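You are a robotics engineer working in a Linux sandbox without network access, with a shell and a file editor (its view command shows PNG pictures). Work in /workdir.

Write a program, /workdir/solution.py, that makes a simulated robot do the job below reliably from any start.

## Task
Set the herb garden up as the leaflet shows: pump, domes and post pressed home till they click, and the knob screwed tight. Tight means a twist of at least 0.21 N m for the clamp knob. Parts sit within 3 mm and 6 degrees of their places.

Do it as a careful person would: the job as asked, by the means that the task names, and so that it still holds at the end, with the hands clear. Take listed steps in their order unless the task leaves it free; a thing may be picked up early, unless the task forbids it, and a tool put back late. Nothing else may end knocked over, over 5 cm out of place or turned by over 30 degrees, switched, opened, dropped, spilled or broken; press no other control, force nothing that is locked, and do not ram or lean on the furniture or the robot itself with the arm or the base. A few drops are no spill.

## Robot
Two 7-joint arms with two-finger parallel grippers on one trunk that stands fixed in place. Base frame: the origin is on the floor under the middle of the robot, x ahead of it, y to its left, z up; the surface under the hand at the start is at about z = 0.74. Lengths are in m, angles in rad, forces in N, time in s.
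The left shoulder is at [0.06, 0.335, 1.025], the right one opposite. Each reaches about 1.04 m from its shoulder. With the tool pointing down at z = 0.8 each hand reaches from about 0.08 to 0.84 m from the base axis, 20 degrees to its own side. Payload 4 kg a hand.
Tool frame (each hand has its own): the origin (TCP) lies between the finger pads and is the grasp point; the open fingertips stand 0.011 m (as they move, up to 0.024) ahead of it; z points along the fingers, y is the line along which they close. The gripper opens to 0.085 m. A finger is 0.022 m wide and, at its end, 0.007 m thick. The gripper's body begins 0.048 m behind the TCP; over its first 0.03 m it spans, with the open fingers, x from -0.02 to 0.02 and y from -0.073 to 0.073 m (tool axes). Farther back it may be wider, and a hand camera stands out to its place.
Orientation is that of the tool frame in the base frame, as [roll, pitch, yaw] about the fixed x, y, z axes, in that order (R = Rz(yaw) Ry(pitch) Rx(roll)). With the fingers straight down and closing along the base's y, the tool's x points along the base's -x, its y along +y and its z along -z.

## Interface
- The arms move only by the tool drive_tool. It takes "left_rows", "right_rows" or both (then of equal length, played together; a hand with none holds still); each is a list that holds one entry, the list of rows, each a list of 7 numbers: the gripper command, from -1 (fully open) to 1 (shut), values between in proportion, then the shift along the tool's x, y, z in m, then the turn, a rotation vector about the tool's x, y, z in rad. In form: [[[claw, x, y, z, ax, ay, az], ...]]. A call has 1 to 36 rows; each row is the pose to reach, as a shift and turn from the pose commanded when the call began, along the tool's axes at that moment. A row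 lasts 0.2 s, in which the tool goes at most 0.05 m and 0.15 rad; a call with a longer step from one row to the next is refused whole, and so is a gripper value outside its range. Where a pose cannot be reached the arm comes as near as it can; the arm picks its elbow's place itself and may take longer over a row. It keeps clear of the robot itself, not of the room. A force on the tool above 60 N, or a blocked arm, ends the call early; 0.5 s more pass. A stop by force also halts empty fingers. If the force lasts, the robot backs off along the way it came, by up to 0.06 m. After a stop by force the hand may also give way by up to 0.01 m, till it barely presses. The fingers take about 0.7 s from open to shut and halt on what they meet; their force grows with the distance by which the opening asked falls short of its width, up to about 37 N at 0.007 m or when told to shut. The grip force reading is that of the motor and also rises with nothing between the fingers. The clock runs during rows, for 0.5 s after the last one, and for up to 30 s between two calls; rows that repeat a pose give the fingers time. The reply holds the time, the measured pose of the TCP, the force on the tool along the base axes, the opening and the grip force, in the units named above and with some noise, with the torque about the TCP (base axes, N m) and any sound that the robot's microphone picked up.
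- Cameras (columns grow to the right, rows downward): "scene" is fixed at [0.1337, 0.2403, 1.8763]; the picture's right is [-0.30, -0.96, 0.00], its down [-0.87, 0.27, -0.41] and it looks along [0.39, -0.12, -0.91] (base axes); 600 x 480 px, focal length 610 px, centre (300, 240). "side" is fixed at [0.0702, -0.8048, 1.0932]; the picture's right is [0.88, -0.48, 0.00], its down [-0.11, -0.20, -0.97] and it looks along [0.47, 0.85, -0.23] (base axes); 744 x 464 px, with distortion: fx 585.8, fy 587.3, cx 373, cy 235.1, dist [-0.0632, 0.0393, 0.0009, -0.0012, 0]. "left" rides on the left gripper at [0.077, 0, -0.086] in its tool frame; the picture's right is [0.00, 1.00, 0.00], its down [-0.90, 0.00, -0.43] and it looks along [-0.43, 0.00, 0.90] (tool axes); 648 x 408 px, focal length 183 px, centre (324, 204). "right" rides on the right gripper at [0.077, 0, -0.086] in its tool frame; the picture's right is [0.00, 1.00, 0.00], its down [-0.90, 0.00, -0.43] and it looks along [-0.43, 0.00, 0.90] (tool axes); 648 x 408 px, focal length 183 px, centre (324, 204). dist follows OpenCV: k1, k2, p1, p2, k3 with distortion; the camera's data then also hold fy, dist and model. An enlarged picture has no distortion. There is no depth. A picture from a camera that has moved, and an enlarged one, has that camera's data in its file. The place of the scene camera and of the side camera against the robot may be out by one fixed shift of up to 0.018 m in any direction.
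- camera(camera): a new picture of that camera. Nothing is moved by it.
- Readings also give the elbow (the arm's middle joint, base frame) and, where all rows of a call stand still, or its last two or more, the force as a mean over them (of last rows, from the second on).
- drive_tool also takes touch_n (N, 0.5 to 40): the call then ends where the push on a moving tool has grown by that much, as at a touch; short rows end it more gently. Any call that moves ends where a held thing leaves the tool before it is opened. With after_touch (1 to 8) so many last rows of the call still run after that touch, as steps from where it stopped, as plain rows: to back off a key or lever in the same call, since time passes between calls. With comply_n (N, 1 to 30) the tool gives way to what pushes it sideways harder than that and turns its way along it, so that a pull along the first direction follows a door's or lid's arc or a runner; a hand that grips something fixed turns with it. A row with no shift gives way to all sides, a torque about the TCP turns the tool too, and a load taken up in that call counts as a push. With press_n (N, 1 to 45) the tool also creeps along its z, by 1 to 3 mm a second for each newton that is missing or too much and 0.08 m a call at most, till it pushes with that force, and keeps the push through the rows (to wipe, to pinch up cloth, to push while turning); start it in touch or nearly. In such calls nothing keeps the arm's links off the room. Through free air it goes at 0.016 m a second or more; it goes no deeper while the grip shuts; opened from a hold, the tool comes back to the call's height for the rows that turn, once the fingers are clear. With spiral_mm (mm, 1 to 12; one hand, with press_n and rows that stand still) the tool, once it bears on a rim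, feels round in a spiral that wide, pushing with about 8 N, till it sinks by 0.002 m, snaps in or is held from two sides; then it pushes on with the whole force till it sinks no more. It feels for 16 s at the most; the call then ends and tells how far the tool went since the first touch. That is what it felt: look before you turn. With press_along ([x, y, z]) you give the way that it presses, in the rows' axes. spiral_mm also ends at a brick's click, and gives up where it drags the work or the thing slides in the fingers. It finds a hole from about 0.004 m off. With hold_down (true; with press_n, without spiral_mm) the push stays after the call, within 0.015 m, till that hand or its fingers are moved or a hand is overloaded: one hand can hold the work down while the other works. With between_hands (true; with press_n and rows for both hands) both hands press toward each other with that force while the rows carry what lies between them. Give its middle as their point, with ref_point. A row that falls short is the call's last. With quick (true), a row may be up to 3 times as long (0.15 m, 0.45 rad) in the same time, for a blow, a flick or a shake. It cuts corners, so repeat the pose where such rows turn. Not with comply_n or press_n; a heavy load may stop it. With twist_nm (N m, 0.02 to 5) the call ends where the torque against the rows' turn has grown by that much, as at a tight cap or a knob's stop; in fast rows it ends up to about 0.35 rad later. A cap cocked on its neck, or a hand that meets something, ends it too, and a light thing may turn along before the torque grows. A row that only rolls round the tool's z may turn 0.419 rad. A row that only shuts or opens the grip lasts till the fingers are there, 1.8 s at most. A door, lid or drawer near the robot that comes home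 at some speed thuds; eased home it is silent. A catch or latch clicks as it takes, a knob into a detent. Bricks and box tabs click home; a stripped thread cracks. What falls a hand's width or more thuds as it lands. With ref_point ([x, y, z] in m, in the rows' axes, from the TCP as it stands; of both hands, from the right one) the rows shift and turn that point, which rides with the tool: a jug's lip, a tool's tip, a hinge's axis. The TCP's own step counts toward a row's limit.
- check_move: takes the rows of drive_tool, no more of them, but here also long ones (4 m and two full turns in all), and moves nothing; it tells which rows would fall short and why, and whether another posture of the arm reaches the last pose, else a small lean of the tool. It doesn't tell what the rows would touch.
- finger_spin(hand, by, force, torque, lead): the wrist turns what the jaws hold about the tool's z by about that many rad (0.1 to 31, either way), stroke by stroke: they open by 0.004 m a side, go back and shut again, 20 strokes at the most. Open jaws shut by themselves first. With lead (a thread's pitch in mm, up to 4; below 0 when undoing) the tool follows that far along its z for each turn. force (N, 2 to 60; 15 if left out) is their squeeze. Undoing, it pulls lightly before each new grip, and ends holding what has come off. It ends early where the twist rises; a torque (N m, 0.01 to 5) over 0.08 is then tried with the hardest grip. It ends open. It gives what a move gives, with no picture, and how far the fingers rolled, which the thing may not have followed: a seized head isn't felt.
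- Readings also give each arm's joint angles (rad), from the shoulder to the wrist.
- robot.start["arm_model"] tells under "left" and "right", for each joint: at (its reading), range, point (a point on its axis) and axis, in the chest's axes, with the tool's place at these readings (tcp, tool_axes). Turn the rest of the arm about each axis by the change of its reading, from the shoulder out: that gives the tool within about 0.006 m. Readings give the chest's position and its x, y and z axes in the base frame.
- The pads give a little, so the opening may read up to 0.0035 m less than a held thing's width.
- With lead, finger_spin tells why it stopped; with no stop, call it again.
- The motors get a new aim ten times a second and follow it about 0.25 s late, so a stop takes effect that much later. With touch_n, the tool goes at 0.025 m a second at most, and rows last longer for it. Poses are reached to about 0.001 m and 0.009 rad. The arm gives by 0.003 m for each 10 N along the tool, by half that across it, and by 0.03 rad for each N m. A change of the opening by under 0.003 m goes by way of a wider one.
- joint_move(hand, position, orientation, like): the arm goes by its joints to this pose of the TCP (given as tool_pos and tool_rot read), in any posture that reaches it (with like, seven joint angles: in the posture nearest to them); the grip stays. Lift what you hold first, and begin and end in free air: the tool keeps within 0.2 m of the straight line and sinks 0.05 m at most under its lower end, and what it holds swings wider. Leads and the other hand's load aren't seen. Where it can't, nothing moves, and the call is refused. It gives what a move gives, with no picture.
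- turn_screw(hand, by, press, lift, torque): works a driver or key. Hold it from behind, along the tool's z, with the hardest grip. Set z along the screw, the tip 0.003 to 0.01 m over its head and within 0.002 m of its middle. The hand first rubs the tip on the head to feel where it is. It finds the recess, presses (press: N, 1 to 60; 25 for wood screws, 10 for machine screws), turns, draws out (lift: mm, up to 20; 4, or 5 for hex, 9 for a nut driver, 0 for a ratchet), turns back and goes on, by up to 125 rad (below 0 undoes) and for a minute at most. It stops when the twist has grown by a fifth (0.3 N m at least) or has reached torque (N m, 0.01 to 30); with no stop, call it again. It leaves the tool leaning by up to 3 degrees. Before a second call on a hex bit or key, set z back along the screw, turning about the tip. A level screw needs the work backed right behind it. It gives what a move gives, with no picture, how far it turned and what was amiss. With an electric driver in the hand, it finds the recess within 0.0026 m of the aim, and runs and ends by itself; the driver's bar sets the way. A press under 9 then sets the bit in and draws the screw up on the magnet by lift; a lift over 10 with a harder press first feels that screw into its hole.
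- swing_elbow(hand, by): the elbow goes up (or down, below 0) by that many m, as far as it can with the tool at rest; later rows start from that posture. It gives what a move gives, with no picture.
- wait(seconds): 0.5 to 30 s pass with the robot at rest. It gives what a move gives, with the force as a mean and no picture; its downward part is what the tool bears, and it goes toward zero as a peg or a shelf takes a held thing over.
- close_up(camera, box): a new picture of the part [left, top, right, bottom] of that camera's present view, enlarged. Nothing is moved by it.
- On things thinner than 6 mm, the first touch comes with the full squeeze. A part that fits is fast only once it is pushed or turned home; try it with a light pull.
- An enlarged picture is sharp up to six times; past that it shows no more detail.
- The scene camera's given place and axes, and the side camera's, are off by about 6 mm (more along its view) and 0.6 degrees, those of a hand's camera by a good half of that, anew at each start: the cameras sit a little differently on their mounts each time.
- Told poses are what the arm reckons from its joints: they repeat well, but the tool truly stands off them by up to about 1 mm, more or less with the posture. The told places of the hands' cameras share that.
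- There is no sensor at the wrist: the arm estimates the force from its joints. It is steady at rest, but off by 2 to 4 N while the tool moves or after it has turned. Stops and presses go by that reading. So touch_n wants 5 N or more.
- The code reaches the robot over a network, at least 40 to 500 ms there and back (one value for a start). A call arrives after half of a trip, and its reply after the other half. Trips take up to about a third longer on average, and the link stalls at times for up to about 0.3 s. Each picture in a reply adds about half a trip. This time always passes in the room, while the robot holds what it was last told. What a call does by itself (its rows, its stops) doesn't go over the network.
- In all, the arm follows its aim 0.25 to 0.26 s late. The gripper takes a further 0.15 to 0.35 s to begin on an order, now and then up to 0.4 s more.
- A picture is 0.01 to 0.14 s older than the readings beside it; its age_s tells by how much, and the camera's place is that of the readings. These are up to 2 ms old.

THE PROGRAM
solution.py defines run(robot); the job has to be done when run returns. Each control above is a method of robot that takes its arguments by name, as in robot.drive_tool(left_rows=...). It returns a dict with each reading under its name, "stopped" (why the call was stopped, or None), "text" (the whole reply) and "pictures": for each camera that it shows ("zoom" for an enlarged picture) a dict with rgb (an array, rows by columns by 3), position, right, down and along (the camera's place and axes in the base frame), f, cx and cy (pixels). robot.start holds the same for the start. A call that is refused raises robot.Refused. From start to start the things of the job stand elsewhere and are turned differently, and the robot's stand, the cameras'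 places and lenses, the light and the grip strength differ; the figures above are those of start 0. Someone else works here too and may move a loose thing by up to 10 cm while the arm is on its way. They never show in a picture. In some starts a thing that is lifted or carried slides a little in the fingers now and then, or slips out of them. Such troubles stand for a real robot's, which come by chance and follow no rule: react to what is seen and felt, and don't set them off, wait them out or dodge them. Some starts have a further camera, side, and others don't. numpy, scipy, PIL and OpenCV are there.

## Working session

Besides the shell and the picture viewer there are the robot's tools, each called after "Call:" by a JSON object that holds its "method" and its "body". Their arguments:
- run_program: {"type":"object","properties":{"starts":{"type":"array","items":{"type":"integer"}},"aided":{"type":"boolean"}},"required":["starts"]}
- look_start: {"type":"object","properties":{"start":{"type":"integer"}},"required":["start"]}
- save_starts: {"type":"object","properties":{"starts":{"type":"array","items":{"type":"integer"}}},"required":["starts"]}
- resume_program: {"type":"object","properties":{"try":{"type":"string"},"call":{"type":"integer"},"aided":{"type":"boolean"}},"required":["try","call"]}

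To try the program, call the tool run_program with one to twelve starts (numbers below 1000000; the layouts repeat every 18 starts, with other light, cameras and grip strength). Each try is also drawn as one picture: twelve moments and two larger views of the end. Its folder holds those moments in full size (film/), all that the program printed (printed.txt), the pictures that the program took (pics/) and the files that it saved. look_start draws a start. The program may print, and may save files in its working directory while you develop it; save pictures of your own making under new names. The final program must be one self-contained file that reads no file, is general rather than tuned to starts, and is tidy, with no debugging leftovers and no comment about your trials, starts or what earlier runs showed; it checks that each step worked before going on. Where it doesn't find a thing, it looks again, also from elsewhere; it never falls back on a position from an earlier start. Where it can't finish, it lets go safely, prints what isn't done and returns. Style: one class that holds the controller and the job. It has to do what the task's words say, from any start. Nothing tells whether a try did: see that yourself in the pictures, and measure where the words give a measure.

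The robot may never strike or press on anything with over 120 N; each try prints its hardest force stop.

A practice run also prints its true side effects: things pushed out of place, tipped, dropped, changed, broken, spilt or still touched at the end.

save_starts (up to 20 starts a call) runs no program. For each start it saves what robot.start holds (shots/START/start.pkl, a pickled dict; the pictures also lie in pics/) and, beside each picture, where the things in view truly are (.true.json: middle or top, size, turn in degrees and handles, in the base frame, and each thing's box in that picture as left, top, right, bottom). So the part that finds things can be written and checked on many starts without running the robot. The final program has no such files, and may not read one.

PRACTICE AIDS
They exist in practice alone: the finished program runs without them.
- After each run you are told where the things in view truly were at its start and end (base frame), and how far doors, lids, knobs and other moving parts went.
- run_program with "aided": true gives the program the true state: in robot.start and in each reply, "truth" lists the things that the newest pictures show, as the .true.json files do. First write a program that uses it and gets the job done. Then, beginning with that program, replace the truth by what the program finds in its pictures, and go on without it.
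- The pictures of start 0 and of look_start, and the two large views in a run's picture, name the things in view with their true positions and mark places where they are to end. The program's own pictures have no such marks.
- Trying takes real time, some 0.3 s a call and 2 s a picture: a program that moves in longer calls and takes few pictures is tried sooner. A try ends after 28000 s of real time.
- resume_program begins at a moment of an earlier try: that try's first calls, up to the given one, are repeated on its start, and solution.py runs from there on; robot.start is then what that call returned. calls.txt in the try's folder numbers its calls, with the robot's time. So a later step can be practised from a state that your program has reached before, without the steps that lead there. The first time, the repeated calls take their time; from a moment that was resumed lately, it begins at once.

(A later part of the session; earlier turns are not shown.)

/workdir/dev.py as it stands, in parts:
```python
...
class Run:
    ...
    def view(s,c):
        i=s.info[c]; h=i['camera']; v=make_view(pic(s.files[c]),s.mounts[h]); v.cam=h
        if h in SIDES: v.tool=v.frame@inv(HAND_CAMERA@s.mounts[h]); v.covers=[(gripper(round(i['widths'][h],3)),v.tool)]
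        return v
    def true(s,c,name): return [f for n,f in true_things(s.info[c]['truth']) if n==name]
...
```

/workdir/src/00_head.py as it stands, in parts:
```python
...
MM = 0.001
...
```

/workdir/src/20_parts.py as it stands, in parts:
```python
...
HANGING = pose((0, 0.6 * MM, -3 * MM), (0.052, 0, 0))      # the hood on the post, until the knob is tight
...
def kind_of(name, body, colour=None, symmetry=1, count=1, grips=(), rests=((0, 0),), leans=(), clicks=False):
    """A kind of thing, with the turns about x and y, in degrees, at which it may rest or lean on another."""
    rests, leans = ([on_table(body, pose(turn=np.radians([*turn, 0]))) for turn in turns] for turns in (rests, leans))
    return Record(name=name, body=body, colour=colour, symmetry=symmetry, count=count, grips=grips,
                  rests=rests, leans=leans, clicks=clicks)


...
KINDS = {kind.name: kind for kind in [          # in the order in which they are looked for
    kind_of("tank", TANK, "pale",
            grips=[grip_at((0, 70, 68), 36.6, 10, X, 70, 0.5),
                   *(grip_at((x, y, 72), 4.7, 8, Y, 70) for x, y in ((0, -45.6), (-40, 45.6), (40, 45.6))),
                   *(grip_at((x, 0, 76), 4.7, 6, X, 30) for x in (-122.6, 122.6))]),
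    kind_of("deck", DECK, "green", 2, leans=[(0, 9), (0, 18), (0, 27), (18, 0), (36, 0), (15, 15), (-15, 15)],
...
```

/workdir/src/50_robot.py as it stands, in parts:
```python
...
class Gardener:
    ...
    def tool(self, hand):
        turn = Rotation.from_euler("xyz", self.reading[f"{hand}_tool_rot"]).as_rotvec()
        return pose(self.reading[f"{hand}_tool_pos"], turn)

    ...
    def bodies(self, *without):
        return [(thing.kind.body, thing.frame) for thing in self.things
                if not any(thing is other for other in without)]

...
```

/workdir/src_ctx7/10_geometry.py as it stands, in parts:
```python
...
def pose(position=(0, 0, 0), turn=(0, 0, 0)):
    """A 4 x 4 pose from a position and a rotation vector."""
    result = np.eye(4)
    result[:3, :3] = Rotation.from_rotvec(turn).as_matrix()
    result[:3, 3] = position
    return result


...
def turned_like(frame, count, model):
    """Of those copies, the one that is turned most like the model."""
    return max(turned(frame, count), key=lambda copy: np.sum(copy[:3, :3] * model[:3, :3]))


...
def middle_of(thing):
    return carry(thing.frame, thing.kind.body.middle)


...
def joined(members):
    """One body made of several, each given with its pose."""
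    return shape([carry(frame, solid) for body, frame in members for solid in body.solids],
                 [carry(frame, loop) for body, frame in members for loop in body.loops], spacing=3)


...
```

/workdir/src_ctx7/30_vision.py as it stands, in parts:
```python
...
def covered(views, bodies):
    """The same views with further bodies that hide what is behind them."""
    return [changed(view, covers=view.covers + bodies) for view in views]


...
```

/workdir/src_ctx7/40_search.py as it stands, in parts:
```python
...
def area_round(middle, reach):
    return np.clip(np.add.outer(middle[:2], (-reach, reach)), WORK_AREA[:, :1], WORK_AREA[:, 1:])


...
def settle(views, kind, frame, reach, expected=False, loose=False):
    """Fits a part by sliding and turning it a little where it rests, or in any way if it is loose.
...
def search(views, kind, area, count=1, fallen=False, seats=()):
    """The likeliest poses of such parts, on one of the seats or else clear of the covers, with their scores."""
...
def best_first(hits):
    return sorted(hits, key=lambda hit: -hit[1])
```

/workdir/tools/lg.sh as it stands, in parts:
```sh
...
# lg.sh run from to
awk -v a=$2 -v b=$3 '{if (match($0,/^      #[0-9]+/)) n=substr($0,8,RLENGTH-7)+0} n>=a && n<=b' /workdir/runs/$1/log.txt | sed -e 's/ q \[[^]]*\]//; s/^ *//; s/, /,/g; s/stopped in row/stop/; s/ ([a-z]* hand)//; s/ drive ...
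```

```bash
cd /workdir && for r in $(grep -l "pop" runs/0[12]*/log.txt runs/034*/log.txt); do echo == $r; grep -B5 -A3 "pop" $r | sed -e 's/ q \[[^]]*\]//; s/^ *//; s/, /,/g; s/stopped in row/stop/; s/ ([a-z]* hand)//; s/ drive//' | cut -c1-190 | head -30; done; cat runs/02[0-9]*/log.txt runs/034*/log.txt | grep -o "heard: [a-z, ]*" | sed 's/ stopped.*//; s/ the .*//' | sort | uniq -c
```

```text
== runs/019_start14/log.txt
#561 t1400.0 r 2  [0.3684,0.167,0.7653] F [0.1,0.0,0.9] w 0.0488
#562 t1402.9 r 6  [0.3688,0.1668,0.8151] F [1.0,-0.3,-0.3] w 0.0488 right hand out of reach,approached as far as the arm can: row 5 (row 5: the arm would meet the other arm; short by 0.013 m
#563 t1404.0 r 2  [0.3687,0.1669,0.8155] F [1.1,-0.3,-0.6] w 0.0488 right hand out of reach,approached as far as the arm can: row 1 (row 1: the arm would meet the other arm; short by 0.013 m
Setback: the right hand was stopped: out of reach
#564 t1404.8 r 15  [0.3687,0.1669,0.8155] F [1.2,-0.3,-0.5] w 0.0488 right hand out of reach,approached as far as the arm can: row 1 (row 1: the arm would meet the other arm; short by 0.019 
#565 t1413.0 r joint 0  [0.4199,-0.3603,1.1202] F [0.3,0.0,-1.1] w 0.0488 heard: pop
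PLAN knob [380.0 160.0 740.0|y-30.0 l0.0] right grip [ 0.  0. 11.] head 45>59 tilt 12>12 to [606.0 42.6 981.0|y-16.3 l0.0] cost 0.3 0.3s #565
#566 t1419.0 r 25  [0.3763,0.1572,0.8427] F [1.2,-1.0,-0.2] w 0.0488
settle knob pic 567 0.74 col 1.00 1.00 (0.3 0.5 0.0|0.0 0.0 0.0)  ERR(0.5 -0.8 0.0 tilt0)
== runs/026_start28/log.txt
#381 t886.3 l 13 12 [0.6602,0.1428,1.0137] F [0.3,0.5,0.7] w 0.0484
#382 t887.5 l 3 12 [0.6601,0.1427,1.0098] F [0.2,0.4,0.4] w 0.0484
#383 t889.2 l 1  [0.6601,0.1432,1.0099] F [0.1,1.2,0.0] w 0.0304
#384 t890.2 l 2  [0.6601,0.1431,1.0099] F [0.1,1.5,-0.2] w 0.0304
TAKE True w 30.4
#385 t892.0 l 6  [0.6604,0.1427,1.0841] F [-1.1,1.0,-2.1] w 0.0304 heard: pop
#386 t894.1 l 6  [0.641,0.1427,1.0439] F [-2.2,2.5,14.6] w 0.0304
load knob pic 387 0.78/0.78 (-0.3 -0.6 0.5|-0.9 0.2 -0.0)  ERR(0.2 0.1 0.6 tilt1)
settle tank pic 387 0.60 col 1.00 0.93 (0.0 0.7 -0.0|0.0 0.0 -0.1)  ERR(1.3 0.3 -0.0 y-0.1 tilt0)
== runs/027_start31/log.txt
#55 t165.2 l 2  [0.6248,0.1116,0.8658] F [0.3,-0.6,0.0] w 0.032
#56 t171.2 l 26 8 [0.6247,0.1118,0.7898] F [-0.4,-1.7,-0.5] w 0.032
#57 t174.3 l 12 7 [0.6252,0.1112,0.7807] F [-1.7,1.4,-1.1] w 0.032 stop 12: TOUCH
#58 t176.3 l 6 14 [0.6249,0.1112,0.7794] F [0.7,0.2,1.6] w 0.032 heard: snap stop 6: TOUCH
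PUSH pump True click True off (-0.2 -0.2 0.4|-0.0 -0.1 -0.1) #58 t176
#59 t177.7 l 1  [0.625,0.1113,0.7795] F [0.1,0.2,2.8] w 0.042 heard: pop
#60 t179.0 l 2  [0.625,0.1113,0.7794] F [-0.4,1.2,3.0] w 0.042
#61 t181.0 l 6  [0.6244,0.1116,0.867] F [3.6,-1.6,1.3] w 0.042
PLAN deck [465.8 373.3 740.0|y125.9 l0.0] left grip [-38.   0.   7.] head 36>0 tilt 0>0 to [623.6 73.9 808.0|y90.4 l0.0] cost 0.0 0.1s #61
== runs/034_start59/log.txt
#376 t940.8 l 2  [0.7311,0.2378,0.8684] F [-0.3,1.0,-1.6] w 0.032
#377 t946.6 l 26 8 [0.731,0.2387,0.7927] F [2.0,-0.4,0.5] w 0.032
#378 t949.5 l 12 7 [0.7314,0.238,0.7828] F [-2.0,1.5,0.5] w 0.032 stop 11: TOUCH
#379 t951.4 l 6 14 [0.7312,0.2381,0.7813] F [-0.4,-0.3,0.9] w 0.032 heard: snap stop 6: TOUCH
PUSH pump True click True off (0.2 0.1 0.1|0.2 0.0 0.2) #379 t951
#380 t952.5 l 1  [0.7312,0.2382,0.7813] F [0.8,0.0,-0.6] w 0.042 heard: pop
#381 t953.6 l 2  [0.7312,0.2382,0.7814] F [0.9,-0.2,-0.4] w 0.042
#382 t955.4 l 6  [0.7313,0.2382,0.8689] F [-1.0,-0.3,-0.7] w 0.042
PLAN deck [448.7 422.7 740.0|y146.4 l0.0] left grip [38.  0.  7.] head 56>0 tilt 0>0 to [736.5 200.4 808.0|y90.0 l0.0] cost 0.5 0.1s #382
      3 heard: pop
    327 heard: snap
      4 heard: thud
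      1 heard: thud, thud
```

```bash
cd /workdir && for r in runs/02[0-9]* runs/034*; do [ -f $r/log.txt ] && echo -n "$(grep -c 'heard: snap' $r/log.txt) "; done; echo
cat > solution.py <<'E'
def run(robot):
    def d(tag, rows, **k):
        r = robot.drive_tool(left_rows=[rows], **k)
        print(tag, r['left_tool_pos'], r['left_contact_force'], r['left_wrist_torque'], r['left_grip_width'], r.get('heard'), (r['stopped'] or '')[:30])
    def z():
        r = robot.camera(camera='left'); print([(t['centre'], t['foot_top_z'], t['tilt']) for t in r['truth'] if 'pump' in t['name']])
    O = [0] * 6
    def down(n, s, c=1): return [[c, -0.208 * s * k, 0, 0.978 * s * k, 0, 0, 0] for k in range(1, n + 1)]
    z()
    d('shut', [[1] + O]); d('still', [[1] + O] * 2)
    for f in (7, 14, 22): d('press %d' % f, down(8, 0.002), touch_n=f)
    z()
    for k in range(5): d('up', down(1, -0.002) * 3)
    z()
    d('press 7', down(12, 0.0015), touch_n=7); z()
    d('press 14', down(8, 0.002), touch_n=14); z()
    d('still', [[1] + O] * 2)
    d('open', [[0.012] + O]); d('still', [[0.012] + O] * 2); z()
    d('shut', [[1] + O]); d('still', [[1] + O] * 2)
    for k in range(8): d('up', down(1, -0.001) * 3)
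    z()
    d('press 7', down(12, 0.0015), touch_n=7); z()
    d('press 14', down(8, 0.002), touch_n=14); z()
    d('open', [[0.012] + O]); d('still', [[0.012] + O] * 2); z()
E
```

```text
5 5 5 5 5 5 5 5 4 4 5 4 5 5 5 5 5 5 5 5 5 5 0 5 5 5 5 5 5 5 5 5 5 5 5 5 5 5 5 5 5 5 5 5 5 5 5 5 5 5 5 5 5 5 5 5 5 5 5 5 5 5 5 5 5 5 5 
```

Call:
{"method": "resume_program", "body": {"try": "034_start59", "call": 381, "aided": true}}

```text
start 59: the program ran to its end; ended at 998 s after 39 calls; force stops 0; side effects: none; picture: runs/035_start59/film.png
truly, at the start (base frame, m): herb garden tank middle [0.739, 0.143, 0.78], turned -89.0 degrees; planting deck middle [0.45, 0.421, 0.746], turned 147.0 degrees; net basket middle [0.824, -0.057, 0.765], turned 83.0 degrees; basil seed plug middle [0.46, 0.221, 0.769], turned -60.0 degrees; net basket middle [0.595, -0.051, 0.765], turned -124.0 degrees; basil seed plug middle [0.51, 0.044, 0.769], turned 149.0 degrees; net basket middle [0.422, -0.17, 0.765], turned 163.0 degrees; basil seed plug middle [0.723, -0.184, 0.769], turned 152.0 degrees; grow light hood middle [0.759, 0.483, 0.75], turned -112.0 degrees; water pump middle [0.622, 0.143, 0.755], turned -115.0 degrees; grow dome middle [0.64, -0.245, 0.76], turned -137.0 degrees; grow dome middle [0.766, -0.292, 0.76], turned -38.0 degrees; grow dome middle [0.874, -0.201, 0.76], turned 67.0 degrees; lamp post middle [0.864, 0.276, 0.847], turned -82.0 degrees; clamp knob middle [0.655, -0.122, 0.75], turned 8.0 degrees
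truly, at the end (base frame, m): herb garden tank middle [0.755, 0.201, 0.78], turned -90.0 degrees; planting deck middle [0.45, 0.421, 0.746], turned 147.0 degrees; net basket middle [0.824, -0.057, 0.765], turned 83.0 degrees; basil seed plug middle [0.46, 0.221, 0.769], turned -60.0 degrees; net basket middle [0.595, -0.051, 0.765], turned -124.0 degrees; basil seed plug middle [0.51, 0.044, 0.769], turned 149.0 degrees; net basket middle [0.422, -0.17, 0.765], turned 163.0 degrees; basil seed plug middle [0.723, -0.184, 0.769], turned 152.0 degrees; grow light hood middle [0.759, 0.483, 0.75], turned -112.0 degrees; water pump middle [0.737, 0.238, 0.763], turned -90.0 degrees; grow dome middle [0.64, -0.245, 0.76], turned -137.0 degrees; grow dome middle [0.766, -0.292, 0.76], turned -38.0 degrees; grow dome middle [0.874, -0.201, 0.76], turned 67.0 degrees; lamp post middle [0.864, 0.276, 0.847], turned -82.0 degrees; clamp knob middle [0.655, -0.122, 0.75], turned 8.0 degrees; packing block middle [0.864, 0.276, 0.757], turned -82.0 degrees
6] [0.06, -0.03, -0.07] 0.032 None stopped in row 8 (left hand): 
[([0.737, 0.238, 0.763], [0.748, 0.778], 0)]
up [0.7312, 0.2381, 0.7811] [1.1, -0.3, -5.2] [0.06, -0.11, -0.04] 0.032 pop 
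up [0.7315, 0.2381, 0.7848] [0.3, 0.1, -0.9] [-0.08, -0.12, -0.05] 0.032 None 
up [0.7317, 0.238, 0.7869] [-0.6, 0.0, -0.7] [0.04, -0.13, -0.17] 0.032 None 
up [0.7316, 0.2382, 0.7886] [-0.1, 0.5, -2.3] [-0.07, -0.12, -0.18] 0.032 None 
up [0.7313, 0.2381, 0.7915] [1.1, 0.5, -2.2] [-0.1, 0.18, -0.14] 0.032 None 
[([0.737, 0.238, 0.773], [0.758, 0.788], 0)]
press 7 [0.7318, 0.2382, 0.7825] [-1.9, -0.7, 1.2] [-0.01, -0.47, 0.15] 0.032 None stopped in row 10 (left hand):
[([0.737, 0.238, 0.764], [0.749, 0.779], 0)]
press 14 [0.7315, 0.2382, 0.7814] [-1.2, 0.3, -0.3] [0.06, -0.1, 0.03] 0.032 snap stopped in row 7 (left hand): 
[([0.737, 0.238, 0.763], [0.748, 0.778], 0)]
still [0.7315, 0.2382, 0.7814] [-1.9, 0.5, -1.1] [0.03, -0.05, 0.03] 0.032 None 
open [0.7316, 0.2382, 0.7815] [-0.3, 0.7, 1.0] [-0.07, -0.04, -0.06] 0.042 None 
still [0.7314, 0.2382, 0.7813] [-0.3, 0.6, 1.1] [-0.09, -0.05, -0.04] 0.042 None 
[([0.737, 0.238, 0.763], [0.748, 0.778], 0)]
shut [0.7315, 0.2382, 0.7814] [-0.5, 0.3, 1.2] [-0.09, -0.06, 0.05] 0.032 None 
still [0.7315, 0.2382, 0.7814] [-0.5, 0.5, 1.3] [-0.11, -0.09, 0.03] 0.032 None 
up [0.7318, 0.2381, 0.7827] [-1.6, 0.2, 0.3] [-0.01, -0.09, 0.03] 0.032 pop 
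up [0.7317, 0.238, 0.7834] [-2.0, 1.2, 0.6] [-0.15, -0.08, 0.01] 0.032 None 
up [0.7319, 0.2382, 0.7844] [-2.0, 1.1, 0.5] [-0.17, 0.0, -0.07] 0.032 None 
up [0.7311, 0.2381, 0.7853] [-1.7, 0.6, -0.2] [0.0, 0.05, -0.06] 0.032 None 
up [0.7309, 0.2382, 0.787] [-1.3, 0.5, -0.9] [0.04, -0.02, -0.11] 0.032 None 
up [0.7309, 0.2382, 0.7878] [-0.6, 0.5, -0.4] [0.06, 0.07, -0.12] 0.032 None 
up [0.731, 0.238, 0.7887] [-1.0, 0.8, -0.1] [0.0, 0.07, -0.09] 0.032 None 
up [0.7312, 0.2381, 0.7898] [-0.1, 1.4, -0.6] [-0.13, 0.16, -0.18] 0.032 None 
[([0.736, 0.238, 0.772], [0.757, 0.787], 0)]
press 7 [0.7314, 0.2381, 0.7824] [-1.3, -1.3, 2.1] [0.3, 0.02, -0.05] 0.032 None stopped in row 9 (left hand): 
[([0.737, 0.238, 0.764], [0.749, 0.779], 0)]
press 14 [0.7314, 0.2382, 0.7812] [0.1, 0.4, -0.5] [-0.16, -0.12, 0.14] 0.032 snap stopped in row 7 (left hand): 
[([0.737, 0.238, 0.763], [0.748, 0.778], 0)]
open [0.7315, 0.2382, 0.7812] [0.2, 0.1, -1.0] [-0.16, -0.21, 0.18] 0.042 None 
still [0.7315, 0.2382, 0.7812] [0.1, 0.2, -1.0] [-0.18, -0.21, 0.16] 0.042 None 
[([0.737, 0.238, 0.763], [0.748, 0.778], 0)]
```

```bash
cd /workdir && head -9 runs/035_start59/printed.txt; ls runs/035_start59; for r in runs/02[0-9]*; do [ -f $r/log.txt ] && [ $(grep -c 'heard: snap' $r/log.txt) != 5 ] && echo $r $(tail -1 $r/log.txt); done; cat runs/02[5-9]*/log.txt runs/034*/log.txt | grep -A3 "heard: snap" | python -c "
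import sys,re,collections,numpy as np
B=sys.stdin.read().split('--\n'); D=collections.defaultdict(list)
for b in B:
    L=b.strip().split('\n')
    if len(L)<4 or 'PUSH' not in L[1]: print(b[:600]); continue
    P=[np.array(eval(re.search(r'\[.*?\]',l)[0]))*1000 for l in (L[0],L[2],L[3])]; F=[np.array(eval(re.search(r'F (\[.*?\])',l)[1])) for l in (L[0],L[2],L[3])]
    D[L[1].split()[1],'spiral' if 'SPIRAL' in L[0] else 'touch'+L[0].split()[5]+('S' if 'TOUCH' in L[0] else '')].append([*(P[2]-P[0]),*(F[0]-F[2]),'pop' in b])
for k in sorted(D):
    A=np.array(D[k]); print(k,len(A),'dz',np.percentile(A[:,2],[0,50,100]).round(1),'dxy',np.percentile(np.hypot(A[:,0],A[:,1]),[50,100]).round(1),'Fz',np.percentile(A[:,5],[0,50,100]).round(1),A[A[:,6]>0].round(1))
"
```

```text
[([0.737, 0.238, 0.763], [0.748, 0.778], 0)]
shut [0.7311, 0.2382, 0.7814] [1.0, -0.2, -0.2] [0.03, 0.08, -0.05] 0.032 None 
still [0.7311, 0.2381, 0.7814] [1.2, -0.1, -0.2] [0.02, 0.09, -0.07] 0.032 None 
press 7 [0.7309, 0.2381, 0.7814] [0.0, -0.1, 1.5] [-0.06, 0.11, 0.04] 0.032 None stopped in row 4 (left hand): 
press 14 [0.7309, 0.2381, 0.7816] [-2.6, 0.5, 2.3] [-0.09, -0.11, 0.05] 0.032 snap stopped in row 6 (left hand): 
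press 22 [0.7311, 0.2381, 0.7811] [-0.3, -0.1, 0.6] [0.06, -0.03, -0.07] 0.032 None stopped in row 8 (left hand): 
[([0.737, 0.238, 0.763], [0.748, 0.778], 0)]
up [0.7312, 0.2381, 0.7811] [1.1, -0.3, -5.2] [0.06, -0.11, -0.04] 0.032 pop 
up [0.7315, 0.2381, 0.7848] [0.3, 0.1, -0.9] [-0.08, -0.12, -0.05] 0.032 None 
calls.txt
film
film.png
pics
printed.txt
solution.py
runs/021_start12 END left ['post', 'hood', 'knob'] tight False cpu 482
runs/021_start14 END left ['post', 'hood', 'knob'] tight False cpu 106
runs/021_start6 END left ['post', 'hood', 'knob'] tight False cpu 214
runs/025_start24 END left ['pump', 'deck', 'basket', 'basket', 'basket', 'plug', 'plug', 'plug', 'dome', 'dome', 'dome', 'post', 'hood', 'knob'] tight False cpu 488
('dome', 'touch7') 10 dz [0.  0.1 0.3] dxy [0.2 0.4] Fz [4.9 6.7 7.4] []
('dome', 'touch7S') 140 dz [-0.7  0.   0.5] dxy [0.1 1.6] Fz [-1.9  0.8  3.1] []
('post', 'touch14') 3 dz [0. 0. 0.] dxy [0.1 0.9] Fz [12.6 13.6 14.8] []
('post', 'touch14S') 47 dz [-0.5  0.   0.8] dxy [0.9 2.4] Fz [-1.4  0.6  2.5] []
('pump', 'spiral') 15 dz [-0.2  0.   0.1] dxy [0.1 1.6] Fz [-1.8  0.5  2.6] []
('pump', 'touch10S') 1 dz [1. 1. 1.] dxy [1.7 1.7] Fz [0.2 0.2 0.2] []
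('pump', 'touch14S') 33 dz [-0.4  0.   0.5] dxy [0.1 1.4] Fz [-2.2  1.2  3.5] [[ 0.1  0.1  0.   1.1 -1.  -1.4  1. ]
 [ 0.   0.1  0.1 -1.3 -0.1  1.3  1. ]]
('pump', 'touch7S') 1 dz [0.7 0.7 0.7] dxy [1.1 1.1] Fz [-2.2 -2.2 -2.2] []
```

```bash
cd /workdir
cat > tools/tracktest.py <<'E'
import sys,re,time; sys.path.insert(0,'/workdir')
from dev import *
rng=np.random.default_rng(int(sys.argv[1])); out=[]
def track(views, kind, frame, reach):
    hits=[settle(views,kind,frame,reach,expected=True)]
    t=time.process_time()
    A=best_first([settle(views[:1],kind,hits[0][0]@pose((s,0,0)),0.016,expected=True) for s in (-.085,-.055,-.025,.025,.055,.085)])[0]
    A=settle(views,kind,A[0],4*MM,expected=True)
    t1=time.process_time()
    B=[settle(views,kind,turned_like(f,2,frame),reach,expected=True) for f,_ in search(views[:1],kind,area_round(middle_of(Record(kind=kind,frame=frame)),0.12))] or [(frame,0)]
    return hits[0],A,B[0],t1-t,time.process_time()-t1
runs=sorted(glob.glob('runs/028*')+glob.glob('runs/034*'))[int(sys.argv[1])::2]
for r in runs:
    R=Run(r[5:]); L=open(r+'/log.txt').read().split('\n'); C=[]; load=None
    for l in L:
        m=re.search(r'load (\w+) pic (\d+)',l)
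        if m: load=(m[1],int(m[2]))
        m=re.search(r'settle (tank|deck|hood) pic (\d+) .*tilt0',l)
        if m and R.info[int(m[2])]['camera']!='scene':
            c=int(m[2]); ld=load if load and 0<=c-load[1]<=1 else None; C.append((m[1],ld[1] if ld else c,ld and ld[0]))
    for i in rng.permutation(len(C))[:9]:
        name,c,ld=C[i]; I=R.info[c]; v=R.view(c); T=R.true(c,name)
        if not T: continue
        kind=KINDS[name]
        if name=='tank' and len(I['built'])>1: kind=kind_of('tank',joined([(KINDS[n].body,s@(HANGING if n=='hood' else np.eye(4))) for n,s in I['built']]))
        views=covered([v],R.bodies(c,(name,))+([(KINDS[ld].body,v.tool@I['hold'])] if ld else []))
        f0,s0=settle(views,kind,T[0],8*MM,expected=True)
        for mode in 'LR':
            d=rng.uniform(.02,.1); a=rng.uniform(0,6.28) if mode=='R' else rng.choice([0,np.pi])+rng.uniform(-1,1)*0.012/d
            H=track(views,kind,f0@pose((d*np.cos(a),d*np.sin(a),0)),8*MM if ld else 12*MM)
            e=[norm((h[0]-f0)[:3,3])/MM for h in H[:3]]
            out.append((r[5:],c,name,ld,mode,d*np.cos(a)/MM,d*np.sin(a)/MM,s0,*[h[1] for h in H[:3]],*e,*H[3:]))
pickle.dump(out,open(f'/tmp/tr{sys.argv[1]}.pkl','wb'))
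E
(timeout 560 python tools/tracktest.py 0 & timeout 560 python tools/tracktest.py 1; wait) 2>&1 | tail; python - <<'E'
import pickle,numpy as np
O=pickle.load(open('/tmp/tr0.pkl','rb'))+pickle.load(open('/tmp/tr1.pkl','rb'))
for name in('tank','deck','hood'):
  for seat in (0,1):
    for mode in 'LR':
        A=np.array([o[5:] for o in O if o[2]==name and bool(o[3])==seat and o[4]==mode])
        if len(A): print(name,'seat' if seat else 'hover',mode,len(A),'true',np.percentile(A[:,2],[0,10,50]).round(2),'false',np.percentile(A[A[:,6]>3,3],[10,50,90,100]).round(2),'scan ok %.2f search ok %.2f either %.2f'%((A[:,7]<3).mean(),(A[:,8]<3).mean(),(A[:,7:9].min(1)<3).mean()),'t',A[:,9:].mean(0).round(2))
E
```

```text
Traceback (most recent call last):
  File "<stdin>", line 2, in <module>
FileNotFoundError: [Errno 2] No such file or directory: '/tmp/tr0.pkl'
```

```bash
cd /workdir && sed -i 's/rng.permutation(len(C))\[:9\]/rng.permutation(len(C))[:6]/; s/^pickle.dump(out/    pickle.dump(out/' tools/tracktest.py && cat > /tmp/trs.py <<'E'
import pickle,numpy as np
O=pickle.load(open('/tmp/tr0.pkl','rb'))+pickle.load(open('/tmp/tr1.pkl','rb'))
for name in('tank','deck','hood'):
  for seat in (0,1):
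    for mode in 'LR':
        A=np.array([o[5:] for o in O if o[2]==name and bool(o[3])==seat and o[4]==mode])
        if len(A): print(name,'seat' if seat else 'hover',mode,len(A),'true',np.percentile(A[:,2],[0,10,50]).round(2),'false',np.percentile(A[A[:,6]>3,3],[10,50,90,100]).round(2),'scan ok %.2f search ok %.2f either %.2f'%((A[:,7]<3).mean(),(A[:,8]<3).mean(),(A[:,7:9].min(1)<3).mean()),'t',A[:,9:].mean(0).round(2))
E
(timeout 500 python tools/tracktest.py 0 & timeout 500 python tools/tracktest.py 1; wait) 2>&1 | tail; python /tmp/trs.py
```

```text
tank hover L 18 true [0.56 0.77 0.84] false [0.37 0.47 0.6  0.65] scan ok 1.00 search ok 0.94 either 1.00 t [0.52 3.24]
tank hover R 18 true [0.56 0.77 0.84] false [0.29 0.39 0.56 0.66] scan ok 0.39 search ok 0.94 either 0.94 t [0.47 3.42]
tank seat L 95 true [0.61 0.69 0.77] false [0.31 0.39 0.59 0.73] scan ok 0.99 search ok 0.88 either 1.00 t [0.6  2.54]
tank seat R 95 true [0.61 0.69 0.77] false [0.2  0.28 0.42 0.78] scan ok 0.35 search ok 0.93 either 0.94 t [0.54 2.4 ]
deck hover L 6 true [0.78 0.8  0.85] false [0.34 0.44 0.53 0.58] scan ok 1.00 search ok 0.67 either 1.00 t [0.55 0.66]
deck hover R 6 true [0.78 0.8  0.85] false [0.07 0.25 0.42 0.43] scan ok 0.67 search ok 0.50 either 1.00 t [0.51 0.69]
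hood hover L 7 true [0.88 0.89 0.91] false [0.24 0.36 0.49 0.61] scan ok 0.86 search ok 1.00 either 1.00 t [0.41 0.78]
hood hover R 7 true [0.88 0.89 0.91] false [0.06 0.24 0.45 0.52] scan ok 0.29 search ok 1.00 either 1.00 t [0.29 0.78]
```

```bash
cd /workdir && python - <<'E'
import pickle,numpy as np
O=pickle.load(open('/tmp/tr0.pkl','rb'))+pickle.load(open('/tmp/tr1.pkl','rb'))
# wrong after scan
W=[]
for o in O:
    dx,dy,s0,sa,sb,sc,ea,eb,ec=o[5:14]
    s,e=(sb,eb) if sb>sa+0.03 else (sa,ea)
    if e>3: W.append((round(s,2),round(s0,2),o[:5],int(dx),int(dy),round(sc,2),int(ec)))
for w in sorted(W)[::-1][:14]: print(w)
print(len(W))
print('margin when scan fixes', np.percentile([o[9]-o[8] for o in O if o[11]>3 and o[12]<3],[0,2,10,50]).round(2))
print('search wrong score', sorted([round(o[10],2) for o in O if o[13]>3])[-8:])
E
```

```text
(np.float32(0.85), np.float32(0.85), ('028_start46', 282, 'tank', 'post', 'L'), 23, -10, np.float32(0.85), 0)
(np.float32(0.75), np.float32(0.96), ('034_start54', 34, 'hood', None, 'R'), 54, 36, np.float32(0.96), 0)
(np.float32(0.7), np.float32(0.77), ('028_start40', 149, 'tank', 'plug', 'R'), 1, -21, np.float32(0.77), 0)
(np.float32(0.66), np.float32(0.66), ('028_start39', 152, 'tank', 'plug', 'R'), 82, -19, np.float32(0.66), 0)
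(np.float32(0.6), np.float32(0.75), ('034_start55', 54, 'tank', 'pump', 'R'), 47, 31, np.float32(0.75), 0)
(np.float32(0.59), np.float32(0.77), ('034_start61', 209, 'tank', 'dome', 'R'), -51, 36, np.float32(0.78), 0)
(np.float32(0.58), np.float32(0.81), ('028_start42', 164, 'tank', 'plug', 'R'), 19, -22, np.float32(0.8), 0)
(np.float32(0.57), np.float32(0.8), ('034_start60', 71, 'tank', 'deck', 'R'), 0, -34, np.float32(0.8), 0)
(np.float32(0.56), np.float32(0.81), ('034_start56', 59, 'tank', 'deck', 'R'), -58, 80, np.float32(0.47), 101)
(np.float32(0.56), np.float32(0.77), ('028_start46', 222, 'tank', 'dome', 'R'), 69, 45, np.float32(0.77), 0)
(np.float32(0.53), np.float32(0.9), ('034_start56', 280, 'hood', None, 'R'), -46, -28, np.float32(0.9), 0)
(np.float32(0.52), np.float32(0.88), ('028_start44', 281, 'hood', None, 'R'), 2, -20, np.float32(0.88), 0)
(np.float32(0.52), np.float32(0.84), ('034_start56', 158, 'tank', None, 'R'), 15, 39, np.float32(0.84), 0)
(np.float32(0.51), np.float32(0.78), ('028_start41', 58, 'tank', 'deck', 'R'), 25, -65, np.float32(0.35), 90)
82
margin when scan fixes [0.05 0.08 0.24 0.38]
search wrong score [np.float32(0.5), np.float32(0.53), np.float32(0.53), np.float32(0.53), np.float32(0.55), np.float32(0.57), np.float32(0.6), np.float32(0.62)]
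```

```bash
cd /workdir && for r in runs/02[5-9]* runs/034*; do [ -f $r/log.txt ] && grep -B2 "HOOD" $r/log.txt | python -c "
import sys,re
o=[]
for l in sys.stdin:
    m=re.search(r'ERR\((\S+) (\S+) \S+ y(\S+)',l)
    if m: o.append(float(m[3]))
    if 'HOOD' in l: v=float(l.split()[1]); print('%.1f(%.0f)'%(v,v-o[-2]+o[-1]),end='>')
print(end='  ')"; done
```

```text
-0.9(-1)>  -0.9(-1)>  -4.1(-4)>1.0(1)>  -0.9(-1)>  -1.6(-2)>0.6(0)>  -2.0(-2)>0.8(-0)>    -1.3(-2)>  -0.7(-1)>  -1.8(-2)>0.7(-0)>  -2.0(-2)>1.0(1)>  -1.2(-1)>  -1.6(-1)>0.4(0)>    -2.1(-2)>0.9(1)>  -1.3(-1)>  -1.3(-1)>  -2.3(-2)>0.0(-0)>  -1.8(-2)>0.4(0)>  -1.3(-1)>  -1.0(-1)>  -1.5(-1)>0.5(1)>  -1.1(-1)>  -0.6(-1)>  -0.4(0)>  -1.9(-2)>0.5(0)>  -1.8(-2)>0.7(-0)>  -1.4(-2)>  -1.5(-2)>0.3(1)>  -1.4(-1)>0.6(1)>  -1.8(-2)>0.0(1)>  -0.7(-1)>  -0.5(-1)>  -1.5(-2)>0.3(-0)>  -1.3(-2)>  -1.1(-1)>  -0.4(0)>  -1.4(-1)>0.7(1)>  -0.2(0)>  -0.5(-1)>  -0.8(-1)>  -1.1(-1)>  -1.4(-2)>  -1.5(-1)>0.6(1)>  -0.1(-0)>  -0.5(-1)>  -1.1(-2)>  -0.6(-1)>  -1.6(-1)>0.3(1)>  -1.3(-2)>    
```

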